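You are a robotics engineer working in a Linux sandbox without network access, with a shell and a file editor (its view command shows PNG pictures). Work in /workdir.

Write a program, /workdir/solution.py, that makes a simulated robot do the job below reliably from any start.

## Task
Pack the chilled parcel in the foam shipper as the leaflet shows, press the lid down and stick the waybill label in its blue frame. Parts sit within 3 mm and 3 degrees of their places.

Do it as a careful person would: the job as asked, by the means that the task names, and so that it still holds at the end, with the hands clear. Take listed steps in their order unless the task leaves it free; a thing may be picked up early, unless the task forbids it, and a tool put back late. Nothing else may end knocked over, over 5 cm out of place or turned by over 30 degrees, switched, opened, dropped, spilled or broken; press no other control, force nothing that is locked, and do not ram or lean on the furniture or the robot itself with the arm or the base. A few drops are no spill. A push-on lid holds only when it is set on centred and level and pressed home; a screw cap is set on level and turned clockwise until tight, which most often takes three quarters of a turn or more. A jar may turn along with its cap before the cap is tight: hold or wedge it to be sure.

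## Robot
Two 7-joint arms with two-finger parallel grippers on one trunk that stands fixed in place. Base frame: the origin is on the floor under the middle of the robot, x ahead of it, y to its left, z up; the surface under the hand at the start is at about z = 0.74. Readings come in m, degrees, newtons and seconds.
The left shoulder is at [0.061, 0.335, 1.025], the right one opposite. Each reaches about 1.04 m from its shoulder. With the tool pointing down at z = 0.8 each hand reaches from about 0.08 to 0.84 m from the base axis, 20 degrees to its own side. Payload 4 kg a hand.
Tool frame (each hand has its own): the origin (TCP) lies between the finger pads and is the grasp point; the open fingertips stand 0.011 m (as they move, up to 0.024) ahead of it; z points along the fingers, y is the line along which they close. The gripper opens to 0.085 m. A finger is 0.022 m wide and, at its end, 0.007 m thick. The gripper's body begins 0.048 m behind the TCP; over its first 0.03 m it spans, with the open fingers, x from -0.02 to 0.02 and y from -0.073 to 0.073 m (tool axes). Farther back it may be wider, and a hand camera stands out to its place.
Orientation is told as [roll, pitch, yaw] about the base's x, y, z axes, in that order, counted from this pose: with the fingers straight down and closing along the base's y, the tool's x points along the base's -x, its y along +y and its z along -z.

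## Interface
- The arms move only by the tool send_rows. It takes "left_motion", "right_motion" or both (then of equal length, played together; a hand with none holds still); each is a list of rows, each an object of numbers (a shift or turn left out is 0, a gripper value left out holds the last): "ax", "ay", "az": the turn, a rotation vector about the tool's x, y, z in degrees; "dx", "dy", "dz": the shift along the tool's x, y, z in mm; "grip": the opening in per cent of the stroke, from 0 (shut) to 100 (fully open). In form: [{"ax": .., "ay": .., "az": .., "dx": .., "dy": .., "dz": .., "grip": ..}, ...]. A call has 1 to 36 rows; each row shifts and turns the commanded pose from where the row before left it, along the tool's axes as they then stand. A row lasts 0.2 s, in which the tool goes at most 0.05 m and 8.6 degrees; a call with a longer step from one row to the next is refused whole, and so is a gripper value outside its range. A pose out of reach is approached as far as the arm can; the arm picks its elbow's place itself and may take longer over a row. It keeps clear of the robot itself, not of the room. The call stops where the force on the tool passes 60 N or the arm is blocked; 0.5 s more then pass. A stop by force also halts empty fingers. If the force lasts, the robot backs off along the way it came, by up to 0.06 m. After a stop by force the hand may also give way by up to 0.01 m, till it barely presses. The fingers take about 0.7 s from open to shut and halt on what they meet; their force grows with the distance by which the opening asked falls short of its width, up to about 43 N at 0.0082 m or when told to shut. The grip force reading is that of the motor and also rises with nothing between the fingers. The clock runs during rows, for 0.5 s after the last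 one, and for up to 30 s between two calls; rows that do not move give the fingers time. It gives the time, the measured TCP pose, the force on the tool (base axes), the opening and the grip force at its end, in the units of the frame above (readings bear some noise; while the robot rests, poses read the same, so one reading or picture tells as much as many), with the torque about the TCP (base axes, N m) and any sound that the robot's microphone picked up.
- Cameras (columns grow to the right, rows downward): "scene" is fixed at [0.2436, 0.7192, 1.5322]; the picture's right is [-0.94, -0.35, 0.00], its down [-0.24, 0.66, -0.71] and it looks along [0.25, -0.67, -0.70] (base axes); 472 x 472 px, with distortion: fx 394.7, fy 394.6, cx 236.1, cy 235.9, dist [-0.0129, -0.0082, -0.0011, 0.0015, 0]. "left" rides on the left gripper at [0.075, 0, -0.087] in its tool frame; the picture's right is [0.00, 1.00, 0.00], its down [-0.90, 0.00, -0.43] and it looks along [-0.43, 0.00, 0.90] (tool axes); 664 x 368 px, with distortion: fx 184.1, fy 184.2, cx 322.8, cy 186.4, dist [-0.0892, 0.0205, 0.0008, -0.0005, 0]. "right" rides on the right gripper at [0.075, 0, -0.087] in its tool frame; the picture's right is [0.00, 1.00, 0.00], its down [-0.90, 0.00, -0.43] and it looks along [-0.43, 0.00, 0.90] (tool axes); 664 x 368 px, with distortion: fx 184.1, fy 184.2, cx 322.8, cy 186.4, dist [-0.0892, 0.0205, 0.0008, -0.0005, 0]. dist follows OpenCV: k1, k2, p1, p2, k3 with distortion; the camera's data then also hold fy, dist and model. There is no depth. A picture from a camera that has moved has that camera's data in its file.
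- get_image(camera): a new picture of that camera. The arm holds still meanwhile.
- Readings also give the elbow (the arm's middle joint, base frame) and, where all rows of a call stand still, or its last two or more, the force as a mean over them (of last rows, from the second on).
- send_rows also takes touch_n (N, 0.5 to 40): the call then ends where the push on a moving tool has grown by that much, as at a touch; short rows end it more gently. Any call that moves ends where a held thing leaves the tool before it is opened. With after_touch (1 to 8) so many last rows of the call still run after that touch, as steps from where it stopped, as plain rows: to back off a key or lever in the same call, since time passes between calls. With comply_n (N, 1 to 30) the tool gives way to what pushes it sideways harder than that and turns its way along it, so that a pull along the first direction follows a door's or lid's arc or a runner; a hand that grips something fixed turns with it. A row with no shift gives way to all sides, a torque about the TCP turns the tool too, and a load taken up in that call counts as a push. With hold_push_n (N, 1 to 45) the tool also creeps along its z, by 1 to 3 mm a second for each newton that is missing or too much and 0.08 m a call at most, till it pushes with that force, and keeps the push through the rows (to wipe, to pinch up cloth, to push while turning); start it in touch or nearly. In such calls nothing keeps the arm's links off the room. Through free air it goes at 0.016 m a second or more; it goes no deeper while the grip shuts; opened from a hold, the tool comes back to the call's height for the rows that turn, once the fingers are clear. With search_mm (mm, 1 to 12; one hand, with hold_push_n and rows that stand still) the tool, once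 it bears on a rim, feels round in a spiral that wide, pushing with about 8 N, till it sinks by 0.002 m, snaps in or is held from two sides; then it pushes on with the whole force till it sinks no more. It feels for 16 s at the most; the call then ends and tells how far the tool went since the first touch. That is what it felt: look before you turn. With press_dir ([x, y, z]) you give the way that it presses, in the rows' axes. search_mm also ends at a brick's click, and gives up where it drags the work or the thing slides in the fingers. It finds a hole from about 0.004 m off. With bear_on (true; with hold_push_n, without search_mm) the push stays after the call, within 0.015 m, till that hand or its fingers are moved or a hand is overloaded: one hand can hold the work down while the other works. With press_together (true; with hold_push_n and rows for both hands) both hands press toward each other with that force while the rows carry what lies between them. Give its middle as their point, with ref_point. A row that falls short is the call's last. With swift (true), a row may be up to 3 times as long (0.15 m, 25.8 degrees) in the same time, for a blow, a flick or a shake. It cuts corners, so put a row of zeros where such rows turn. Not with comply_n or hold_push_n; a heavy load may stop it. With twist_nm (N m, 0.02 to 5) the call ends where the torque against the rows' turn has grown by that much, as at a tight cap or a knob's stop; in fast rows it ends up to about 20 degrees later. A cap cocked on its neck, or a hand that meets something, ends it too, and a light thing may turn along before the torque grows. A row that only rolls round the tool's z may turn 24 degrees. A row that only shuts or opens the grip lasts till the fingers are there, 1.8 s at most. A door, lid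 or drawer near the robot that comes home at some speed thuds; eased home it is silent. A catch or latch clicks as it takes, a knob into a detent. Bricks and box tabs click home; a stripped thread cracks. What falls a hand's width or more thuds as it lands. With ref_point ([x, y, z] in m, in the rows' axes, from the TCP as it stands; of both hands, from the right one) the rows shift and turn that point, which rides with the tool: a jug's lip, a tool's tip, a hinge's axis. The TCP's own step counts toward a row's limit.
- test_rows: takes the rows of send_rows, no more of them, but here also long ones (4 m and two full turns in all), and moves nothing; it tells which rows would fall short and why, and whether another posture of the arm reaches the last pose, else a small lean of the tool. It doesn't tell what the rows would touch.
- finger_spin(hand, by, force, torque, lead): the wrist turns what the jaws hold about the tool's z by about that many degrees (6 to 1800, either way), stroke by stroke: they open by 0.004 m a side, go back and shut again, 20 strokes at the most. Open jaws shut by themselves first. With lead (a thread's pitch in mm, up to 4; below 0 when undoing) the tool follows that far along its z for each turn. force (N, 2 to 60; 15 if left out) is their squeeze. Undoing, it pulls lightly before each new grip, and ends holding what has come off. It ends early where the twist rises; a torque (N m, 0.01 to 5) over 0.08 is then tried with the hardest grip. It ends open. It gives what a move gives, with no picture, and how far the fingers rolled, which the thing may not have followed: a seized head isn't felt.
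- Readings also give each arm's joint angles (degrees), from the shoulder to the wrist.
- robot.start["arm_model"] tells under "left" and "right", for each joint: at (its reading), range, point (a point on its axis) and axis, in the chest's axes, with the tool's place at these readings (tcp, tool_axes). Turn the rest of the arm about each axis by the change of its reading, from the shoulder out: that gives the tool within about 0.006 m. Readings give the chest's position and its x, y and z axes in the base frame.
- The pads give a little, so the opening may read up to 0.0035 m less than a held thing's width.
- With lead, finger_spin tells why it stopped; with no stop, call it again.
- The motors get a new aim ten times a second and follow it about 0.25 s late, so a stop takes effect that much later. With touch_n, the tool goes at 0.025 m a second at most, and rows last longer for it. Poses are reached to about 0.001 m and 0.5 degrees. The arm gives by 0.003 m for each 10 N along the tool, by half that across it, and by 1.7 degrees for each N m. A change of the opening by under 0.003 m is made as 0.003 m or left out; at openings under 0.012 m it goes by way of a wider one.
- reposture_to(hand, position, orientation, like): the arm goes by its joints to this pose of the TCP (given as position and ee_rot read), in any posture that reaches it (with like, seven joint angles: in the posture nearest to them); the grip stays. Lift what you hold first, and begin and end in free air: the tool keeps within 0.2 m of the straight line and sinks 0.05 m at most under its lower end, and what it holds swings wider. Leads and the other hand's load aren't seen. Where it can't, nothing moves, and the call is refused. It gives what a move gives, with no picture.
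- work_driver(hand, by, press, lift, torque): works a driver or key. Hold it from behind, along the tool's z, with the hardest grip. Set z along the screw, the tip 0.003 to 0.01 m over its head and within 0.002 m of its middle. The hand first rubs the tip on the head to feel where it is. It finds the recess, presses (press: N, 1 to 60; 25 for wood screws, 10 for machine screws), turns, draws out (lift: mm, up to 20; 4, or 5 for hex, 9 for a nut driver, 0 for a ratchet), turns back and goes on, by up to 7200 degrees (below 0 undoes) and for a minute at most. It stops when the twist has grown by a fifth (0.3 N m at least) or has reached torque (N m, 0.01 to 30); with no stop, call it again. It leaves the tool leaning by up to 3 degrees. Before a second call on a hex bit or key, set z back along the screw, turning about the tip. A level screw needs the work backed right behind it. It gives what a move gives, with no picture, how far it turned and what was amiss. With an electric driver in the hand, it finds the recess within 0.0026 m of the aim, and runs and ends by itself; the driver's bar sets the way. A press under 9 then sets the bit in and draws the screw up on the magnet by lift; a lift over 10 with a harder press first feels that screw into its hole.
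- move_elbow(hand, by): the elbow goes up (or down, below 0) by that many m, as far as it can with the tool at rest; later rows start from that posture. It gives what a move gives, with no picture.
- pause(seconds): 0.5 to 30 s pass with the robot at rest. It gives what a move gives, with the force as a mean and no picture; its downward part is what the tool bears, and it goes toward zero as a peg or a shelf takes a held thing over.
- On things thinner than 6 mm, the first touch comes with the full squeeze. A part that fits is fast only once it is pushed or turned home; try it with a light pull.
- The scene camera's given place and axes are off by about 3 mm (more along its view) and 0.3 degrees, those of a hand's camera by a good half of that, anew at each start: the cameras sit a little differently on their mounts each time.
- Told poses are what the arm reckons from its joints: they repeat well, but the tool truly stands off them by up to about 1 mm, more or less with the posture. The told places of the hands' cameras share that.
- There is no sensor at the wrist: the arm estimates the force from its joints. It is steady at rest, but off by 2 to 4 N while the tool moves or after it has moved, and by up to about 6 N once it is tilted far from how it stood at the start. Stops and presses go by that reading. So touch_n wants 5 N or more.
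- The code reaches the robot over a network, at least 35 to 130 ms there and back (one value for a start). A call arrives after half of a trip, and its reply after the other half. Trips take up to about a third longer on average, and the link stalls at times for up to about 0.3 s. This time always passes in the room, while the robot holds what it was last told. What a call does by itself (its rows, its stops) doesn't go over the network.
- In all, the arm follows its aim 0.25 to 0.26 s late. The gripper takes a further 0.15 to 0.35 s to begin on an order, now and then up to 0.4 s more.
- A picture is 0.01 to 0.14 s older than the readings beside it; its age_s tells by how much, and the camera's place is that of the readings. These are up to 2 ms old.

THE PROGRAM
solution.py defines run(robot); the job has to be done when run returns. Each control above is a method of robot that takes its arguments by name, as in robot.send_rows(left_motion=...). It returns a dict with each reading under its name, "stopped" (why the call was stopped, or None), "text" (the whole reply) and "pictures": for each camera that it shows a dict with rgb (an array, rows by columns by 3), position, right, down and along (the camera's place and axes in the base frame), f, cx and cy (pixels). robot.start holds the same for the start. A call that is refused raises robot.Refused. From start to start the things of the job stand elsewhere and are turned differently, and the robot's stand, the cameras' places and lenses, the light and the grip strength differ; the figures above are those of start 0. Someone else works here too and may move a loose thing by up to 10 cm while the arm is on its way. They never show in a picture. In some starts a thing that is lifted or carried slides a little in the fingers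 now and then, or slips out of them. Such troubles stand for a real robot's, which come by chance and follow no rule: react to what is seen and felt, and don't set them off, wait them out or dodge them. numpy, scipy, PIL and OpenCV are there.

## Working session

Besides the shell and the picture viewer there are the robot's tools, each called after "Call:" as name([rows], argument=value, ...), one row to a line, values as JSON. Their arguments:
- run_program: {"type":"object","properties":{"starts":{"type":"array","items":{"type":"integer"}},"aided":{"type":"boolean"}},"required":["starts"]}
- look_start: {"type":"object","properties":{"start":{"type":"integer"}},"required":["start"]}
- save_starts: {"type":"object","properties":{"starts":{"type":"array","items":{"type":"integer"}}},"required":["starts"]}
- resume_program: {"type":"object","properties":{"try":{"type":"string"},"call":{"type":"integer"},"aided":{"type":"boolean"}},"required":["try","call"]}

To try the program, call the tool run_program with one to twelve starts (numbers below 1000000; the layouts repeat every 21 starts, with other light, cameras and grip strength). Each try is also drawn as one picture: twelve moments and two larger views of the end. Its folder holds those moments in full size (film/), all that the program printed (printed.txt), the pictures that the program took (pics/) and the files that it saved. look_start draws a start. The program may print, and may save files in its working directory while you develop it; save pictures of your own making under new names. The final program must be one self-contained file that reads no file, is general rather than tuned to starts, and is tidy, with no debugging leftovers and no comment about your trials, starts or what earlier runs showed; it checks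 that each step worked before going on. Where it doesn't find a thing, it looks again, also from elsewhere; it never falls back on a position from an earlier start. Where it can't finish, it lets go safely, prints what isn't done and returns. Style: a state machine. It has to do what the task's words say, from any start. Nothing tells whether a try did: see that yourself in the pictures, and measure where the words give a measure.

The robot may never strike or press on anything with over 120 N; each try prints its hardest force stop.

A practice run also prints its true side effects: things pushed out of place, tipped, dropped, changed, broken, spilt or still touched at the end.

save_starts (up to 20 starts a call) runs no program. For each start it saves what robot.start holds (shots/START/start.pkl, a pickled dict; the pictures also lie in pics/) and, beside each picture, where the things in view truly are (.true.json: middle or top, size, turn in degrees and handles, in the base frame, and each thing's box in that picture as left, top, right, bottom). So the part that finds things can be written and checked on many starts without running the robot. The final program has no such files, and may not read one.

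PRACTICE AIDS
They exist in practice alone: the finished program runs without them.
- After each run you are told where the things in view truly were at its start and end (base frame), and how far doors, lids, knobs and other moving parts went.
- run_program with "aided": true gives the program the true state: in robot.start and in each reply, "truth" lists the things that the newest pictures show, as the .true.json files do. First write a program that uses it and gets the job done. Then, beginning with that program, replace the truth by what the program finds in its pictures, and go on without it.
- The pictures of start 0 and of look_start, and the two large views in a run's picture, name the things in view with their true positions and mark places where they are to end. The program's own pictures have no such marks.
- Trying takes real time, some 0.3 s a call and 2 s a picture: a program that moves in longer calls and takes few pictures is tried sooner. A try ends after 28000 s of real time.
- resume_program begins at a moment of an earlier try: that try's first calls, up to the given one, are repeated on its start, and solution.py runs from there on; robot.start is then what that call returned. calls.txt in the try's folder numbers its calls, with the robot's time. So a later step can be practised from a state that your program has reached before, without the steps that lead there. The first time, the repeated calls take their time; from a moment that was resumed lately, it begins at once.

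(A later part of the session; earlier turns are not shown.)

```bash
cd /workdir && cat src/p70_job.py
```

```text
# ---------------------------------------------------------------- the job

MOST_STEPS, MOST_SETBACKS, MOST_SURVEYS, MOST_DRAGS = 500, 20, 5, 8
# A part that doesn't go in is tried a little aside, in the shipper's axes.
NUDGES = 0.0015 * np.array([(0, 0, 0), (0, 0, 0), (1, 0, 0), (-1, 0, 0), (0, 1, 0), (0, -1, 0)])


class Job:
    """A state machine: each state is a method that does one step, checks it and gives the next state.
    A step that fails, or whose pictures give nothing to reckon with, leads to the state `recover`."""

    def __init__(self, robot):
        self.link, self.room = Link(robot), Room()
        self.arms = [Arm(self.link, hand) for hand in HANDS]
        self.views, self.pressed = {}, set()
        self.plan = self.print = self.sought = None
        self.setbacks = self.surveys = self.drags = 0

    def run(self):
        state, steps = self.survey, 0
        while state:
            try:
                state = state()
            except (Setback, ValueError) as setback:
                print(f"{state.__name__}: {setback}")
                state = self.recover
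                self.setbacks += 1
            steps += 1
            if state and (steps > MOST_STEPS or self.setbacks > MOST_SETBACKS):
                return self.finish()

    def free_arms(self):
        return [arm for arm in self.arms if not arm.load]

    def use(self, arm):
        """Makes this arm the working one, and puts the other out of the way."""
        self.arms.sort(key=lambda other: other is not arm)
        self.arms[1].retire(self.room)
        return arm

    def look_round(self, spot, height=0.24):
        """Three views of a spot from above, with a free arm."""
        arm, poses = easiest_views(self.room, self.free_arms(), spot, height)
        self.use(arm)
        views = []
        for pose in poses:
            arm.travel(pose, self.room)
            views.append(arm.look())
        return views

    def review(self, spot):
        """Looks round a spot where something fell, and notes if that has shifted the shipper or the lid."""
        room, views = self.room, self.look_round(spot)
        for lid in room.loose(LID):
            locate(room, lid, views)
        if not sight_shipper(room, views) and apart(room.one(SHIPPER).pose, Pose(spot)) < 0.2:
            with contextlib.suppress(Setback):
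                self.find_shipper()
        return views

    def look_down(self, spot, spin=0):
        """A close view of a spot from above, with a free arm."""
        arm = self.use(self.free_arms()[0])
        axes = hand_axes(bearing(arm.aim.R[:, 0]) + spin)
        arm.travel(arm.within_reach(Pose(spot - 0.03 * axes[:, 0], axes).at_height(spot[2] + 0.15)), self.room)
        return arm.look()

    def find_shipper(self):
        """Looks for the open shipper round its last place."""
        last = self.room.one(SHIPPER).pose
        views = self.look_round(last.p)
        if not sight_shipper(self.room, views, [pose for pose, _ in SHIPPER.spot(views, around(last, 0.16), 4)]):
            raise Setback("the shipper isn't in sight")

    # ---- taking stock

    def survey(self):
        """Each arm looks over its half of the bench, each time from a little elsewhere."""
        shift = np.array([(0, 0), (-0.09, 0.07), (0.04, -0.07)][self.surveys % 3])
        self.surveys += 1
        for arm in sorted(self.free_arms(), key=lambda arm: -abs(arm.pose.p[1])):
            if arm in self.views:
                continue
            self.use(arm)
            out, views = arm.kinematics.outward, []
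            for x, y, side in ((0.56, 0.42, -90), (0.56, 0.18, -90), (0.58, 0.04, 0)):
                pose = Pose((x + shift[0], out * (y + shift[1]), 1.03), hand_axes(out * side))
                arm.travel(arm.within_reach(pose), self.room)
                views.append(arm.look())
            if not arm.calibrated:
                self.calibrate(arm, views)
            self.views[arm] = views
        return self.take_stock

    def calibrate(self, arm, views):
        """Takes the camera's colour cast from the table, and its mount error from close looks at the shipper."""
        gain = (TABLE_COLOUR / np.median(np.vstack([view.table_colours() for view in views]), 0)).astype(np.float32)
        arm.gain = arm.gain * gain
        for view in views:
            view.rgb *= gain
        pose = spot_shipper(views)
        if not pose:
            raise Setback("the shipper isn't in sight")
        for side, height in ((-60, 0.92), (10, 0.90), (100, 0.88)):
            axes = hand_axes(-arm.kinematics.outward * side)
            arm.travel(arm.within_reach(Pose(pose.p - 0.025 * axes[:, 0], axes).at_height(height)), self.room)
            views.append(arm.look())
        mount, pose = calibrate(views, SHIPPER.shape, pose, arm.mount)
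        fits = [Fit(SHIPPER.shape, pose, [view], ON_LEVEL / 100, reaches=(2,)) for view in views]
        if any(fit.seen > 100 and fit.share < 0.5 for fit in fits) or not all(fit.good() for fit in fits[-3:]):
            raise Setback("the shipper's pictures don't agree")
        arm.mount, arm.calibrated = mount, True
        self.room.things = [Thing(SHIPPER, pose)]

    def take_stock(self):
        """Notes all things that aren't packed yet."""
        room, views, self.views = self.room, sum(self.views.values(), []), {}
        if not room.one(RACK):
            rack = find_rack(views)
            if not rack:
                raise Setback("the divider rack isn't in sight")
            room.furnish(rack, views)
        held = [arm.held for arm in self.arms]
        room.things = [thing for thing in room.things if thing.place or thing.kind in (SHIPPER, RACK) or thing in held]
        rack = room.one(RACK).pose
        room.things += [Thing(kind, fit.pose) for kind, fit in racked(rack, views)]
        area = (*BENCH[:2], rack.p[1] - 0.52, rack.p[1] + 0.58)
        for kind in (LID, LABEL, CHILLI, HONEY, BRICK):
            fits = [fit for fit in kind.find(views, area, STOCK[kind] + 1) if not room.in_shipper(fit.pose)]
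            room.things += [Thing(kind, fit.pose) for fit in fits[:STOCK[kind] - len(room.all(kind))]]
        for label in room.loose(LABEL):
            room.dispenser = label.pose = label.pose if label.pose.R[0, 0] > 0 else label.pose @ Pose.flat(0, 0, 0, 180)
        for kind, look in LOOKS.items():
            pose = len(room.all(kind)) < STOCK[kind] and look.find(views, room, area)
            if pose:
                self.sought = Thing(kind, pose, fallen=True)
                room.things.append(self.sought)
                return self.seek
        return self.choose

    def look_again(self):
        return self.survey if self.surveys < MOST_SURVEYS else self.finish

    def choose(self):
        """Picks the next step of the leaflet."""
        room, self.plan = self.room, None
        if not all(map(room.at, PACKING)):
            return self.plan_move
        if LID not in self.pressed:
            return self.press_lid
        if room.at(LABEL_PLACE):
            return self.inspect_label if LABEL in self.pressed else self.press_label
        self.plan = next((arm.load for arm in self.arms if arm.load), None)
        if self.plan:
            return self.post_watcher
        return self.sight_label if room.one(LABEL) else self.look_again

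    # ---- packing

    def plan_move(self):
        room, shipper, arms = self.room, self.room.one(SHIPPER).pose, self.free_arms()
        place = next(place for place in PACKING if not room.at(place))
        loose = sorted(room.loose(place.kind), key=lambda thing: apart(thing.pose, shipper))
        target = shipper @ place.pose
        fallen, standing = ([thing for thing in loose if thing.fallen == case] for case in (True, False))
        plans = itertools.chain((rescue_plan(room, arms, thing, target, place) for thing in fallen),
                                (best_plan(room, arms, thing, GRASPS[thing.kind], target, place) for thing in standing),
                                (staging_plan(room, arms, thing, target) for thing in standing))
        self.plan = next(filter(None, plans), None)
        if self.plan:
            return self.approach
        self.sought = next(iter(fallen), None)
        return self.drag if fallen and self.drags < MOST_DRAGS else self.look_again

    def drag(self):
        """Draws a fallen part that can't be taken up out into the open, with the fingertips pressed on it."""
        self.drags += 1
        plan = drag_plan(self.room, self.free_arms(), self.sought)
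        if not plan:
            return self.look_again
        arm, pad, shift = plan
        self.use(arm).travel(pad.raised(0.03), self.room, opening=0)
        arm.line(pad.raised(-0.015), 0.003, touch_n=6)
        arm.follow(between(arm.aim, arm.aim.moved(shift), 0.005), hold_push_n=7, press_dir=(-pad.R[2]).tolist())
        arm.lift(0.05)
        self.sought.pose = self.sought.pose.moved(shift)
        return self.seek

    def approach(self):
        plan, arm = self.plan, self.use(self.plan.arm)
        planned = plan.thing.pose
        arm.travel(arm.within_reach(plan.before(0.018)), self.room, plan.grasp.opening)
        if plan.thing.fallen:
            return self.take
        if not locate(self.room, plan.thing, [arm.look()]):
            raise Setback(f"the {plan.thing.kind.name} isn't where it was")
        if apart(planned, plan.thing.pose) > 0.008 or planned.angle_to(plan.thing.pose) > 8:
            return self.choose
        return self.take

    def take(self):
        plan, arm = self.plan, self.plan.arm
        pick = plan.pick()
        arm.go(plan.before(0.005))
        if arm.line(pick, 0.005, touch_n=10):
            arm.settle(pick)
        elif not (plan.thing.fallen and arm.is_at(pick, 0.005, 3)):
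            raise Setback("the fingers met something")
        arm.grip(0)
        if plan.thing.kind is LID:
            arm.follow([arm.aim])
        if not plan.is_held():
            arm.grip(plan.grasp.opening)
            raise Setback(f"the fingers missed the {plan.thing.kind.name}")
        arm.load = plan
        if not plan.grasp.tipped.tilt:
            plan.note_hold(arm.pose)
        way_out = UP if plan.thing.fallen else (plan.thing.pose @ plan.grasp.tipped).R[:, 2]
        arm.line(arm.aim.moved(0.02 * way_out), 0.007)
        return self.carry

    def hand_over(self):
        """Passes the part to the other hand, which takes it as it has to go in."""
        giving, taking, room = self.plan, self.plan.sequel, self.room
        giver, taker = giving.arm, taking.arm
        giver.travel(giving.put(room), room)
        giving.check_hold()
        hold = giver.pose @ giving.in_hand @ taking.grasp.tool
        taker.travel(hold @ Pose(-0.09 * UP), room, taking.grasp.opening)
        taker.go(hold @ Pose(-0.05 * UP), 0.02)
        if taker.line(hold, 0.005, touch_n=8):
            taker.grip(0)
        if not taking.is_held():
            taker.grip(taking.grasp.opening)
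            taker.back_off(0.09)
            raise Setback(f"the other hand missed the {giving.thing.kind.name}")
        self.plan = taker.load = taking
        giver.let_go()
        giver.back_off(0.08)
        return self.carry

    def carry(self):
        """Brings the thing over the shipper, and looks at both."""
        plan, arm, room = self.plan, self.use(self.plan.arm), self.room
        kind = plan.thing.kind
        plan.check_hold()
        if plan.sequel:
            return self.hand_over
        if plan.unsure:
            return self.show_divider
        above = plan.put(room).raised(room.highest(plan.thing) + HEADROOM - plan.target(room).p[2])
        if kind is LID:
            above = above.moved(0.14 * above.R[:, 1] * np.sign(above.R[:, 1] @ (plan.pick().p - above.p) or 1))
        arm.travel(arm.within_reach(above), room)
        plan.check_hold()
        if not plan.place.packed:
            return self.set_down
        view = arm.look()
        if kind not in DIVIDERS:
            plan.note_slide(view, plan.held_kind().shape)
        view.hide(arm.pose.at(plan.outline()))
        if not sight_shipper(room, [view]) and plan.searches < 2:
            return self.seek_shipper
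        return self.set_lid if plan.place is LID_PLACE else self.insert

    def seek_shipper(self):
        """The free hand looks for the shipper, as the one that carries doesn't see it."""
        self.plan.searches += 1
        self.find_shipper()
        return self.carry

    def line_up(self, entry):
        """Brings the held thing over its place and down to the entry. Gives by how much the aim must lead."""
        arm = self.plan.arm
        if apart(arm.aim, entry) > 0.004 or arm.aim.angle_to(entry) > 2:
            arm.go(arm.within_reach(entry.at_height(max(arm.aim.p[2], entry.p[2] + 0.015))))
        if not arm.line(entry, 0.005, touch_n=8):
            raise Setback(f"the {self.plan.thing.kind.name} met something above its place")
        return arm.settle(entry).p - entry.p

    def insert(self):
        """Lowers the thing till it touches, which must be where it stands on the floor."""
        plan, arm, room = self.plan, self.plan.arm, self.room
        axes = room.one(SHIPPER).pose.R
        put, bias = plan.put(room).moved(axes @ NUDGES[plan.tries % len(NUDGES)]), axes @ plan.place.bias
        rim = LIP - FLOOR
        put = put.moved(self.line_up(put.moved(bias).raised(rim + 0.005)))
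        corners = [arm.aim, put.moved(bias).raised(rim - 0.006), put.raised(rim - 0.012), put.raised(0.006)]
        path = [pose for a, b in zip(corners, corners[1:]) for pose in between(a, b, 0.004)]
        arm.follow(path + between(corners[-1], put.raised(-0.01), 0.002), touch_n=8)
        if not plan.is_held() or abs(arm.pose.p[2] - plan.put(room).p[2]) > 0.005:
            raise Setback(f"the {plan.thing.kind.name} doesn't go in")
        return self.let_go

    def set_down(self):
        """Lowers the thing onto its spot outside the shipper till it touches."""
        plan = self.plan
        put = plan.put(self.room)
        put = put.moved(self.line_up(put.raised(0.025)))
        plan.arm.line(put.raised(-0.012), 0.002, touch_n=8)
        plan.check_hold()
        return self.let_go

    def set_lid(self):
        """A squeezed lid is too narrow for the shipper: it is set on the bottles' caps and sinks as it is let go."""
        plan, arm = self.plan, self.plan.arm
        put, end = plan.put(self.room), plan.target(self.room).R[:, 0] * np.sign(plan.grasp.tool.p[0])
        put = put.moved(-0.0007 * end)
        put = put.moved(self.line_up(put.raised(CAPS - LEDGE + 0.008)))
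        arm.line(put.raised(CAPS - LEDGE + 0.001 if plan.held_kind() is SQUEEZED_LID else 0.0), 0.003, touch_n=8)
        return self.let_go

    def let_go(self):
        plan, arm, room = self.plan, self.plan.arm, self.room
        plan.thing.pose, plan.thing.place = plan.target(room), plan.place if plan.place.packed else None
        plan.thing.fallen = False
        arm.let_go()
        clear = arm.aim.raised(plan.grasp.depth + 0.008)
        above = arm.within_reach(clear.at_height(room.highest() + 0.06))
        arm.follow(between(arm.aim, clear, 0.012) + between(clear, above, 0.03))
        arm.grip(FULL_OPENING)
        if not plan.place.packed:
            return self.choose
        return self.inspect_lid if plan.place is LID_PLACE else self.inspect

    def inspect(self):
        """Checks that the part stands in its place; in doubt, from other sides."""
        thing, left_at, view = self.plan.thing, self.plan.thing.pose, self.plan.arm.look()
        if sight_shipper(self.room, [view]) and stands_packed(thing, view):
            return self.choose
        self.find_shipper()
        if any(stands_packed(thing, self.look_down(thing.pose.p, spin)) for spin in (0, -90)):
            return self.choose
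        thing.pose, thing.place = left_at, None
        raise Setback(f"the {thing.kind.name} isn't in its place")

    # ---- the lid

    def inspect_lid(self):
        """Checks that the lid lies level and flush on the shipper. If not, it counts as loose where it lies."""
        room, lid, self.plan = self.room, self.room.one(LID), None
        fit = Fit(LID.shape, lid.pose, [self.look_down(lid.pose.p)], ANYHOW, reaches=(8, 4, 2, 2))
        pose = fit.pose if fit.good(0.7) else find_lid(self.look_round(lid.pose.p), lid.pose)
        if pose and np.abs(pose.at(slab(SHIPPER_HALF, 0, 0))[:, 2] - TABLE - LEDGE).max() < 0.004:
            flush = Pose.flat(*pose.p[:2], TABLE, pose.yaw)
            room.move(room.one(SHIPPER), flush)
            room.move(lid, flush.raised(LEDGE))
            lid.place = LID_PLACE
            return self.choose
        lid.place = None
        self.pressed.discard(LID)
        if pose:
            room.move(lid, pose)
        else:
            room.things.remove(lid)
        raise Setback("the lid isn't seated")

    def press(self, spots, forces):
        arm, pads = easiest_press(self.room, self.free_arms(), spots)
        if not arm:
            raise Setback("the lid can't be reached")
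        self.use(arm).press(pads, forces, self.room)

    def press_lid(self):
        self.press(self.room.one(LID).pose.at([(x, 0, LID_TOP) for x in (0, 0.06, -0.06)]), (35, 18, 18))
        self.pressed.add(LID)
        return self.inspect_lid

    # ---- the label

    def sight_label(self):
        """Finds the label on its feeder and learns its print."""
        room, label = self.room, self.room.one(LABEL)
        arm = self.use(min(self.arms, key=lambda arm: np.linalg.norm(arm.kinematics.shoulder - label.pose.p)))
        arm.travel(arm.within_reach(label.pose @ Pose((-0.09, 0, 0.06), hand_axes(0, 30))), room)
        view, last = arm.look(), label.pose
        if not locate(room, label, [view]):
            room.things.remove(label)
            raise Setback("the label isn't on its feeder")
        room.dispenser = label.pose
        if apart(label.pose, last) > 0.015:
            return self.sight_label
        self.print, self.plan = Print(view, label.pose), label_plan(room, self.arms)
        if not self.plan:
            raise Setback("the label can't be reached")
        return self.pinch_label

    def pinch_label(self):
        """Takes the label by the end that stands out from the feeder."""
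        plan, arm, room = self.plan, self.use(self.plan.arm), self.room
        pinch = plan.pick()
        before = pinch.moved(-0.03 * plan.thing.pose.R[:, 0])
        arm.travel(before, room, LABEL_OPENING)
        came = arm.line(pinch, 0.006, touch_n=10)
        if came:
            arm.settle(pinch)
            arm.grip(0)
        if not came or arm.width > 0.008:
            arm.grip(LABEL_OPENING)
            arm.line(before, 0.006)
            raise Setback("the fingers met the feeder")
        arm.line(pinch.raised(0.03), 0.005)
        arm.line(arm.within_reach(before.raised(0.19)), 0.015)
        if shows_paper(arm.look(), plan.thing.pose):
            raise Setback("the label stayed on its feeder")
        arm.load = plan
        return self.post_watcher

    def post_watcher(self):
        """The free hand takes up a post from which it sees the frame, and checks that the lid is where it was."""
        plan, room, watcher = self.plan, self.room, self.free_arms()[0]
        for post in lookouts(room, watcher, plan)[2 * plan.tries:][:10]:
            path = watcher.way(post, room)
            if path and watcher.follow(path, FULL_OPENING):
                break
        else:
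            raise Setback("there is no post from which to watch the label")
        if not sight_frame(watcher.look(), plan.frame(room)):
            raise Setback("the lid isn't where it was")
        return self.lay_label

    def steer_label(self, rise, looks):
        """Slides the label on its far edge till the watcher sees it in line with the frame. Tells whether it is."""
        plan, arm, room, watcher = self.plan, self.plan.arm, self.room, self.free_arms()[0]
        for _ in range(looks):
            view = watcher.look()
            view.hide_hand(arm.pose, arm.width)
            off = self.print.match(view, plan.frame(room), max(rise, 0))
            if not off or np.linalg.norm(off.p) < 0.001 and abs(off.yaw) < 1:
                return bool(off)
            plan.shift = off.inv() @ plan.shift
            arm.line(plan.laying(room, rise), 0.003)
        return False

    def lay_label(self):
        """Sets the hanging label down on its far edge, where the glue doesn't take yet, and steers it into place."""
        plan, arm, room = self.plan, self.plan.arm, self.room
        arc = plan.arc(room, plan.hanging, STEEP)
        arm.travel(arc[0].raised(0.03), room)
        if not arm.follow(between(arm.aim, arc[0], 0.01) + arc[1:]) or not self.steer_label(STEEP, 6):
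            plan.shift = Pose()
            raise Setback("the label isn't seen in line with its frame")
        return self.stick_label

    def stick_label(self):
        """Lays the label out, and draws the lower finger level from under its end, so as not to lift it."""
        plan, arm, room = self.plan, self.plan.arm, self.room
        arm.follow(plan.arc(room, STEEP, SHALLOW))
        self.steer_label(SHALLOW, 4)
        arm.follow(plan.arc(room, SHALLOW, LAID))
        plan.thing.pose, plan.thing.place = plan.frame(room), LABEL_PLACE
        arm.let_go()
        arm.line(arm.aim.moved(-0.026 * plan.frame(room).R[:, 0]), 0.0015)
        arm.line(arm.aim.moved(-0.02 * arm.aim.R[:, 2]), 0.005)
        arm.lift(0.06)
        return self.choose

    def press_label(self):
        spots = [(x, y, 0) for x in (0.026, 0.052, 0, -0.026, -0.052) for y in (0, 0.034, -0.034)]
        self.press(self.room.one(LABEL).pose.at(spots), itertools.repeat(12))
        self.pressed.add(LABEL)
        return self.inspect_lid

    def inspect_label(self):
        """Checks that the label lies in its frame. One that is stuck amiss can only be told of."""
        label = self.room.one(LABEL)
        off = self.print.match(self.look_down(self.room.one(LID).pose.p), label.pose)
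        if not off or np.linalg.norm(off.p) > 0.003 or abs(off.yaw) > 3:
            label.place = None
        return self.finish

    # ---- when a step has failed

    def recover(self):
        """Takes the hands up, and goes on with what is still held or looks for what isn't."""
        plan, room = self.plan, self.room
        for arm in self.arms:
            arm.line(arm.within_reach(arm.aloft(arm.aim, room)), 0.012)
        if not all(arm.calibrated for arm in self.arms) or not room.one(RACK):
            return self.survey
        if plan:
            plan.tries += 1
        if room.at(LID_PLACE):
            return self.inspect_lid
        if not plan or plan.thing.place:
            return self.choose
        self.sought = plan.thing
        return self.retry if plan.arm.load else self.seek

    def retry(self):
        plan, thing = self.plan, self.plan.thing
        if not plan.is_held():
            below = plan.arm.pose @ plan.in_hand
            if plan.place.packed and apart(below, plan.target(self.room)) < 0.01:
                return self.let_go
            plan.arm.load = None
            if apart(below, thing.pose) > 0.01:
                thing.pose = Pose.flat(*below.p[:2], TABLE, below.yaw)
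            return self.seek
        if plan.tries > len(NUDGES):
            plan.turn_back(self.room)
        return self.show_divider if thing.kind in DIVIDERS and plan.tries % 3 == 1 and not plan.sequel else self.carry

    def show_divider(self):
        """Shows the held divider to the other hand's camera, as its own sees it only edge on."""
        plan, arm, room, watcher = self.plan, self.use(self.plan.arm), self.room, self.free_arms()[0]
        options = []
        for x, side, quarter in itertools.product((0.48, 0.55, 0.62), (60, 75, 90, 105), (90, -90)):
            spot, side = np.array([x, 0, 0.89]), -side * watcher.kinematics.outward
            shown = Pose.flat(*spot, side + quarter) @ plan.in_hand.inv()
            post = Pose(spot - 0.17 * heading(side) + 0.04 * UP, hand_axes(side, 60))
            cost = effort(room, arm, shown, 0.0, plan.thing) + effort(room, watcher, post, FULL_OPENING, None)
            options.append((cost, shown, post))
        _, shown, post = min(options, key=first)
        arm.travel(shown, room)
        plan.check_hold()
        watcher.travel(post, room)
        view = watcher.look()
        align_on_finger(view, arm.pose, arm.width)
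        view.hide_hand(arm.pose, arm.width)
        plan.note_slide(view, plan.thing.kind.outline)
        plan.unsure = False
        return self.carry

    def seek(self):
        """Looks for a thing that was moved or has fallen."""
        room, thing, self.plan = self.room, self.sought, None
        if thing.kind is LID:
            return self.inspect_lid
        views = self.review(thing.middle())
        if thing.kind not in DIVIDERS and not thing.fallen and locate(room, thing, views, 0.2):
            return self.choose
        look = LOOKS[thing.kind]
        pose = look.find(views, room, around(thing.pose, 0.2), thing)
        if pose and apart(pose, thing.pose) > 0.06:
            pose = look.find(self.review(pose.at(look.middle)), room, around(pose, 0.12), thing)
        if not pose:
            room.things.remove(thing)
            return self.look_again
        thing.pose, thing.fallen = pose, thing.kind in DIVIDERS or pose.tilt > 1 or pose.p[2] > TABLE + 0.001
        return self.choose

    def finish(self):
        """Puts back what is still held, takes the hands away and tells what isn't done."""
        room = self.room
        for arm in self.arms:
            with contextlib.suppress(Setback, ValueError):
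                if arm.load:
                    back = arm.load.turn_back(room)
                    arm.travel(back.raised(0.04), room)
                    arm.line(back, 0.004, touch_n=8)
                    arm.let_go()
                arm.retire(room)
        missing = collections.Counter(place.kind for place in PACKING + [LABEL_PLACE] if not room.at(place))
        undone = [f"{kind.name} not in place ({count} of {STOCK[kind]})" for kind, count in missing.items()]
        undone += [f"{kind.name} not pressed down" for kind in (LID, LABEL) if kind not in self.pressed]
        print("Not done: " + "; ".join(undone) if undone else "The parcel is packed, shut and labelled.")


def run(robot):
    Job(robot).run()
```

```bash
cd /workdir && cat src/p60_plan.py src/p45_room.py
```

```text
# ---------------------------------------------------------------- grasps and places

class Place:
    """Where a part belongs, in the shipper's axes; it passes the rim shifted by `bias`.
    A place that isn't `packed` is a spot elsewhere, in the base's axes."""

    def __init__(self, kind, pose, bias=(0, 0, 0), packed=True):
        self.kind, self.pose, self.bias, self.packed = kind, pose, np.array(bias, float), packed


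PACKING = ([Place(LONG_DIVIDER, Pose.flat(0, 0, FLOOR, 0))]
           + [Place(SHORT_DIVIDER, Pose.flat(0.030 * a, 0, FLOOR, 90)) for a in SIDES]
           + [Place(HONEY, Pose.flat(0, 0.0302 * b, FLOOR, 0)) for b in SIDES]
           + [Place(CHILLI, Pose.flat(0.0602 * a, 0.0302 * b, FLOOR, 0)) for a in SIDES for b in SIDES]
           + [Place(BRICK, Pose.flat(0.1075 * a, 0.030 * b, FLOOR, 90), (-0.002 * a, -0.0005 * b, 0))
              for a in SIDES for b in SIDES]
           + [Place(LID, Pose.flat(0, 0, LEDGE, 0))])
LID_PLACE = PACKING[-1]
LABEL_PLACE = Place(LABEL, Pose.flat(0, 0, LEDGE + LID_TOP, 0))


class Grasp:
    """A way to hold a thing across its `width`: `tool` is the hand's pose in the thing's axes, once the fingers have
    `tipped` it square to the pads. They come over it by `depth` at their `opening`, and let go to `release`."""

    def __init__(self, tool, width, opening, release, depth, cost, tipped):
        self.tool, self.width, self.opening, self.release = tool, width, opening, release
        self.depth, self.cost, self.tipped = depth, cost, tipped

    def on(self, thing):
        """The hand's pose as it takes the thing."""
        return thing.pose @ self.tipped @ self.tool


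def top_grasp(kind, width, opening, release, low, side, pitch, x=0.0, lean=0.0, cost=0.0):
    """The pads meet the thing at `x` along it and reach from the height `low` up to its top; `side` and `pitch`
    turn the hand in the thing's axes; a divider may be tipped by `lean` in its rack."""
    axes, swing, depth = hand_axes(side, pitch), np.radians(pitch), kind.height - low
    back = depth / 2 * np.cos(swing)
    contact = np.array([x, 0, low + back * np.cos(swing) + 0.011 * abs(np.sin(swing))])
    cost += abs(pitch) / 12 + (pitch / 30) ** 2 + (pitch < 0) + abs(lean) / 3
    return Grasp(Pose(contact - (tip_ahead(width) - back) * axes[:, 2], axes), width, opening, release, depth, cost,
                 Pose(R=turn((1, 0, 0), lean)))


def divider_grasps(kind, offsets):
    return [top_grasp(kind, 0.003, 0.020, 0.014, low, side, pitch, x, lean, cost)
            for low, cost in ((0.014, 0), (0.022, 8)) for side in (0, 180) for x in offsets
            for pitch in (0, 12, 24, 33, 42, -12, -24) for lean in (0, 3, -3, 6, -6, 9, -9)]


def bottle_grasps(kind):
    return [top_grasp(kind, 0.035, 0.055, 0.047, 0.059, side, pitch) for side in range(0, 360, 30)
            for pitch in (0, 12, 24, 36, -15, -30)]


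PITCHES = (0, 10, 20, 30, 40, -10, -20, -30)
GRASPS = {
    LONG_DIVIDER: divider_grasps(LONG_DIVIDER, (0.0,)),
    SHORT_DIVIDER: divider_grasps(SHORT_DIVIDER, (-0.030, -0.021, 0.021, 0.030)),
    CHILLI: bottle_grasps(CHILLI),
    HONEY: bottle_grasps(HONEY),
    BRICK: [top_grasp(BRICK, 0.019, opening, 0.026, 0.0495, side, pitch, x, cost=cost)
            for side in (0, 180) for pitch in PITCHES
            for opening, x, cost in ((0.036, 0, 0), (0.031, -0.015, 6), (0.031, 0.015, 6))],
    LID: [top_grasp(LID, 0.041, FULL_OPENING, FULL_OPENING, LID_TOP + 0.001, side, pitch, x) for side in (0, 180)
          for x in (-HANDLE_AT, HANDLE_AT) for pitch in PITCHES],
}
# Grasps that only serve to set a thing down nearer by.
SPARE_GRASPS = {
    BRICK: [top_grasp(BRICK, 0.055, 0.075, 0.07, 0.04, side, pitch) for side in (90, 270) for pitch in PITCHES],
}


class Plan:
    """One part's move: the arm and grasp that take it, and its place, turned by `spin`.
    A plan with a `sequel` ends where the other hand takes the part over. The hold on a fallen divider is `unsure`."""

    def __init__(self, arm, thing, grasp, place, spin, cost):
        self.arm, self.thing, self.grasp, self.place, self.spin, self.cost = arm, thing, grasp, place, spin, cost
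        self.in_hand, self.release, self.tries, self.searches = grasp.tool.inv(), grasp.release, 0, 0
        self.sequel, self.unsure = None, thing.fallen and thing.kind in DIVIDERS

    def pick(self):
        return self.grasp.on(self.thing)

    def before(self, room_to_spare):
        """The hand's pose before it comes over the thing."""
        pick = self.pick()
        return pick.moved((-pick.R[:, 2] if self.thing.fallen else UP) * (self.grasp.depth + room_to_spare))

    def note_hold(self, tool):
        """Notes where the thing sits in fingers that have shut on it at this pose: they square it to the pads."""
        self.in_hand.p[[0, 2]] = tool.local(self.thing.pose.p)[[0, 2]]

    def note_slide(self, view, shape):
        """Notes how the thing sits in the fingers if this view shows that it has slid."""
        tool = self.arm.pose
        held, (x, y, _) = tool @ self.in_hand, tool.R.T
        free = freedoms(("shift", x, 0.002), ("shift", y, 0.001), ("shift", UP, 0.008), ("turn", y, 6))
        free[-1, :3] = np.cross(free[-1, 3:], held.p - tool.p)
        for ways in (free,) if self.unsure else (free[:-1], free):
            fit = max((Fit(shape, held.raised(-sunk), [view], ways, reaches=(6, 4, 2, 2))
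                       for sunk in (0, 0.008, 0.016, 0.024, -0.008)), key=lambda fit: round(fit.share, 1))
            if fit.good(0.7):
                if self.unsure or fit.pose.angle_to(held) > 3:
                    self.in_hand = tool.inv() @ fit.pose.moved(y * (y @ (held.p - fit.pose.p)))
                elif abs(fit.pose.p[2] - held.p[2]) > 0.0025:
                    self.in_hand = tool.inv() @ held.at_height(fit.pose.p[2])
                return

    def turn_back(self, room):
        """Makes the spot from which the thing was taken its place; or, if it had fallen, a free one nearby.
        Gives the hand's pose there."""
        spots = (spot for spot in (free_spots(room, self.thing) if self.thing.fallen else ())
                 if np.isfinite(effort(room, self.arm, spot @ self.in_hand.inv(), self.release, self.thing)))
        self.place, self.spin, self.sequel = Place(self.thing.kind, next(spots, self.thing.pose), packed=False), 0, None
        return self.put(room)

    def held_kind(self):
        return SQUEEZED_LID if self.thing.kind is LID and self.arm.width < 0.06 else self.thing.kind

    def is_held(self):
        if self.thing.kind is LID:
            return 0.03 < self.arm.width < 0.075
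        return max(-0.005, -0.5 * self.grasp.width) < self.arm.width - self.grasp.width < 0.003

    def check_hold(self):
        if not self.is_held():
            raise Setback(f"the {self.thing.kind.name} has slipped out")

    def outline(self):
        """Points round the held thing, in tool axes."""
        return self.in_hand.at(self.held_kind().corners)

    def target(self, room):
        frame = room.one(SHIPPER).pose if self.place.packed else Pose()
        return frame @ self.place.pose @ Pose.flat(0, 0, 0, self.spin)

    def put(self, room):
        return self.target(room) @ self.in_hand.inv()


def effort(room, arm, tool, opening, thing, least_gap=0.001):
    """How awkward it is for the hand to come down to a pose: infinite if it is out of reach or blocked."""
    cost = arm.kinematics.posture(tool, 0.727)[1] + (min(0, arm.kinematics.outward * tool.p[1] + 0.08) / 0.08) ** 2
    if np.isfinite(cost):
        cost += arm.kinematics.posture(tool.raised(0.04), 0.733)[1]
    if np.isfinite(cost):
        gaps = room.gaps(tool.at(hand_points(opening)), thing, heed=0.015)
        cost += np.inf if gaps.min() < least_gap else 4 * ((1 - np.minimum(gaps, 0.015) / 0.015) ** 2).sum()
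    return cost


def pick_effort(room, arm, thing, grasp):
    """The effort of taking a thing in a grasp. To take a fallen one, the fingers may brush its surroundings."""
    return effort(room, arm, grasp.on(thing), grasp.opening, thing, -0.001 if thing.fallen else 0.001)


def best_put(room, arm, thing, grasp, target, place):
    """The plan that sets a thing in this grasp down at the target pose with the least effort."""
    cost, spin = min((effort(room, arm, target @ Pose.flat(0, 0, 0, spin) @ grasp.tool, grasp.release, thing), spin)
                     for spin in range(0, 360, thing.kind.period or 30))
    return Plan(arm, thing, grasp, place, spin, grasp.cost + cost)


def best_plan(room, arms, thing, grasps, target, place):
    """The easiest way to take a thing to the target pose, or None."""
    best, least = None, np.inf
    for arm, grasp in itertools.product(arms, sorted(grasps, key=lambda grasp: grasp.cost)):
        cost = 1.5 * arms.index(arm)
        if cost + grasp.cost < least:
            cost += pick_effort(room, arm, thing, grasp)
        if cost + grasp.cost < least:
            plan = best_put(room, arm, thing, grasp, target, place)
            if cost + plan.cost < least:
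                best, least = plan, cost + plan.cost
    return best


def free_spots(room, thing):
    """Poses on the table at which a thing would stand free, the nearest first."""
    spots = [Pose.flat(x, y, TABLE, yaw) for x in np.arange(0.34, 0.7, 0.04) for y in np.arange(-0.44, 0.45, 0.04)
             for yaw in (0, 45, 90, 135)[:4 if thing.kind.period else 1]]
    return (spot for spot in sorted(spots, key=lambda spot: apart(spot, thing.pose))
            if room.gaps(spot.at(thing.kind.corners), thing)[1:].min() > 0.035)


def staging_plan(room, arms, thing, target):
    """A way to set a thing down on a free spot from which it can be packed, or None."""
    kind = thing.kind
    for spot in itertools.islice(free_spots(room, thing), 40):
        place = Place(kind, spot, packed=False)
        plan = best_plan(room, arms, thing, GRASPS[kind] + SPARE_GRASPS.get(kind, []), spot, place)
        if plan and best_plan(room, arms, Thing(kind, spot), GRASPS[kind], target, place):
            return plan
    return None


def viewpoint(room, arm, spot, offset, side):
    """The hand's pose at which its camera, about at this offset from a spot, sees it clear of the fingers."""
    eye = spot + offset
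    for _ in range(2):
        axes = hand_axes(side, 8 + np.degrees(np.arctan2((spot - eye) @ heading(side), (eye - spot)[2])))
        pose = arm.within_reach(arm.aloft(Pose(eye - axes @ CAMERA_AT, axes), room))
        eye = pose.at(CAMERA_AT)
    return pose


def easiest_views(room, arms, spot, height):
    """The arm, and three poses of it, from which its camera sees a spot best from about this height over it."""
    options = []
    for arm, side in itertools.product(arms, range(0, 360, 30)):
        offsets = height * np.array([(-0.3, -0.55, 1), (0.35, 0, 1), (-0.3, 0.55, 1)]) @ turn(UP, side).T
        poses = [viewpoint(room, arm, spot, offset, side) for offset in offsets]
        cost = sum(effort(room, arm, pose, FULL_OPENING, None) / 3 + 30 * np.linalg.norm(pose.at(CAMERA_AT) - eye)
                   for pose, eye in zip(poses, spot + offsets))
        options.append((cost + 2 * arms.index(arm) + arm.aim.angle_to(poses[0]) / 60, arm, poses))
    _, arm, poses = min(options, key=first)
    return arm, poses[::-1] if apart(arm.aim, poses[-1]) < apart(arm.aim, poses[0]) else poses


def easiest_press(room, arms, spots):
    """The arm, and its poses, that press best on these spots of the lid."""
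    best, least = (None, None), np.inf
    for pitch, arm, side in itertools.product((0, 10, 20, 32), arms, range(0, 360, 30)):
        pads = [fingertips(spot, hand_axes(room.one(LID).pose.yaw + side, pitch)) for spot in spots]
        cost = pitch / 2 + arms.index(arm) + arm.aim.angle_to(pads[0]) / 90 + (side % 90 > 0)
        if cost < least:
            cost += np.mean([effort(room, arm, pad.raised(0.02), 0.0, None) for pad in pads])
        if cost < least:
            best, least = (arm, pads), cost
    return best


# ---------------------------------------------------------------- the room

class Thing:
    """A thing of the job where it was last seen; `place` is its place in the shipper once it is packed.
    It is `fallen` if it doesn't stand on the table or in the rack."""

    def __init__(self, kind, pose, fallen=False):
        self.kind, self.pose, self.place, self.fallen = kind, pose, None, fallen

    def corners(self):
        return self.pose.at(self.kind.corners)

    def middle(self):
        return self.pose.at(UP * self.kind.height / 2)

    def likeliest(self, pose):
        """Of the poses in which the thing looks the same, the one that is turned least from its last."""
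        spin = pose.yaw - self.pose.yaw
        return pose @ Pose.flat(0, 0, 0, wrap(spin, self.kind.period) - spin) if self.kind.period else pose


# The fixed furniture, in the axes of the divider rack, whose y faces the robot.
LEAFLET = Body((0.215, 0.05), 0, 0.31, (0, -0.05))
LEAFLET_FOOT = Pose((0, -0.064, 0), turn((1, 0, 0), 30))
NEXT_LEAFLET_AT = -0.755
NEXT_STATIONS = [Body((0.205, 0.1125), 0, 0.092, (-0.655, 0.1425)), Body((0.2, 0.3), 0, 0.07, (0.79, 0.1))]
BACK_WALL = Body((1.0, 0.1), 0, 1.0, (0, -0.35))
TRUNK = Body((0.13, 0.42), 0, 1.15)
DISPENSER = Body((0.060, 0.059), -LABEL_LEVEL, 0, (0.019, 0))


class Room:
    """What stands on the table."""

    def __init__(self):
        self.things, self.dispenser = [], None
        self.furniture = [(Pose(), [TRUNK])]

    def furnish(self, rack, views):
        """Notes the rack and the furniture round it. The views tell where along the wall the leaflet leans."""
        foot, xs = rack @ LEAFLET_FOOT, np.arange(-0.4, 0.5, 0.005)
        points = foot.at([[(x, 0, z) for z in (0.04, 0.06, 0.08, 0.1, 0.12)] for x in xs])
        votes = sum(view.sample(view.clear * (view.plane("is cream") - 0.4), view.project(points)) for view in views)
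        leaflet_at = xs[np.argmax(np.convolve(votes.sum(1), np.ones(85), "same"))]
        self.things.append(Thing(RACK, rack))
        self.furniture += [(foot @ Pose((x, 0, 0)), [LEAFLET]) for x in (leaflet_at, NEXT_LEAFLET_AT)]
        self.furniture.append((rack, NEXT_STATIONS + [BACK_WALL]))

    def all(self, kind):
        return [thing for thing in self.things if thing.kind is kind]

    def one(self, kind):
        return next(iter(self.all(kind)), None)

    def loose(self, kind):
        return [thing for thing in self.all(kind) if not thing.place]

    def at(self, place):
        return next((thing for thing in self.things if thing.place is place), None)

    def in_shipper(self, pose):
        return bool((np.abs(self.one(SHIPPER).pose.local(pose.p)[:2]) < SHIPPER_HALF).all())

    def move(self, thing, pose):
        """Notes a thing's new pose. What is packed goes along with the shipper."""
        pose = thing.likeliest(pose)
        if thing.kind is SHIPPER:
            for packed in self.things:
                if packed.place:
                    packed.pose = pose @ thing.pose.inv() @ packed.pose
        thing.pose = pose

    def obstacles(self, without=None):
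        found = self.furniture + [(t.pose, t.kind.bodies) for t in self.things if t is not without]
        return found + [(self.dispenser, [DISPENSER])] if self.dispenser else found

    def gaps(self, points, without=None, heed=0.04):
        """The distances of these points from the table, and then from each obstacle that lies within `heed`."""
        gaps = [points[:, 2].min() - TABLE, heed]
        for pose, bodies in self.obstacles(without):
            local = pose.local(points)
            low, high = local.min(0) - heed, local.max(0) + heed
            gaps += [body.distance(local).min() for body in bodies
                     if (body.centre + body.half > low).all() and (body.centre - body.half < high).all()]
        return np.array(gaps)

    def highest(self, without=None):
        return max([TABLE + 0.095] + [thing.corners()[:, 2].max() for thing in self.things if thing is not without])
```

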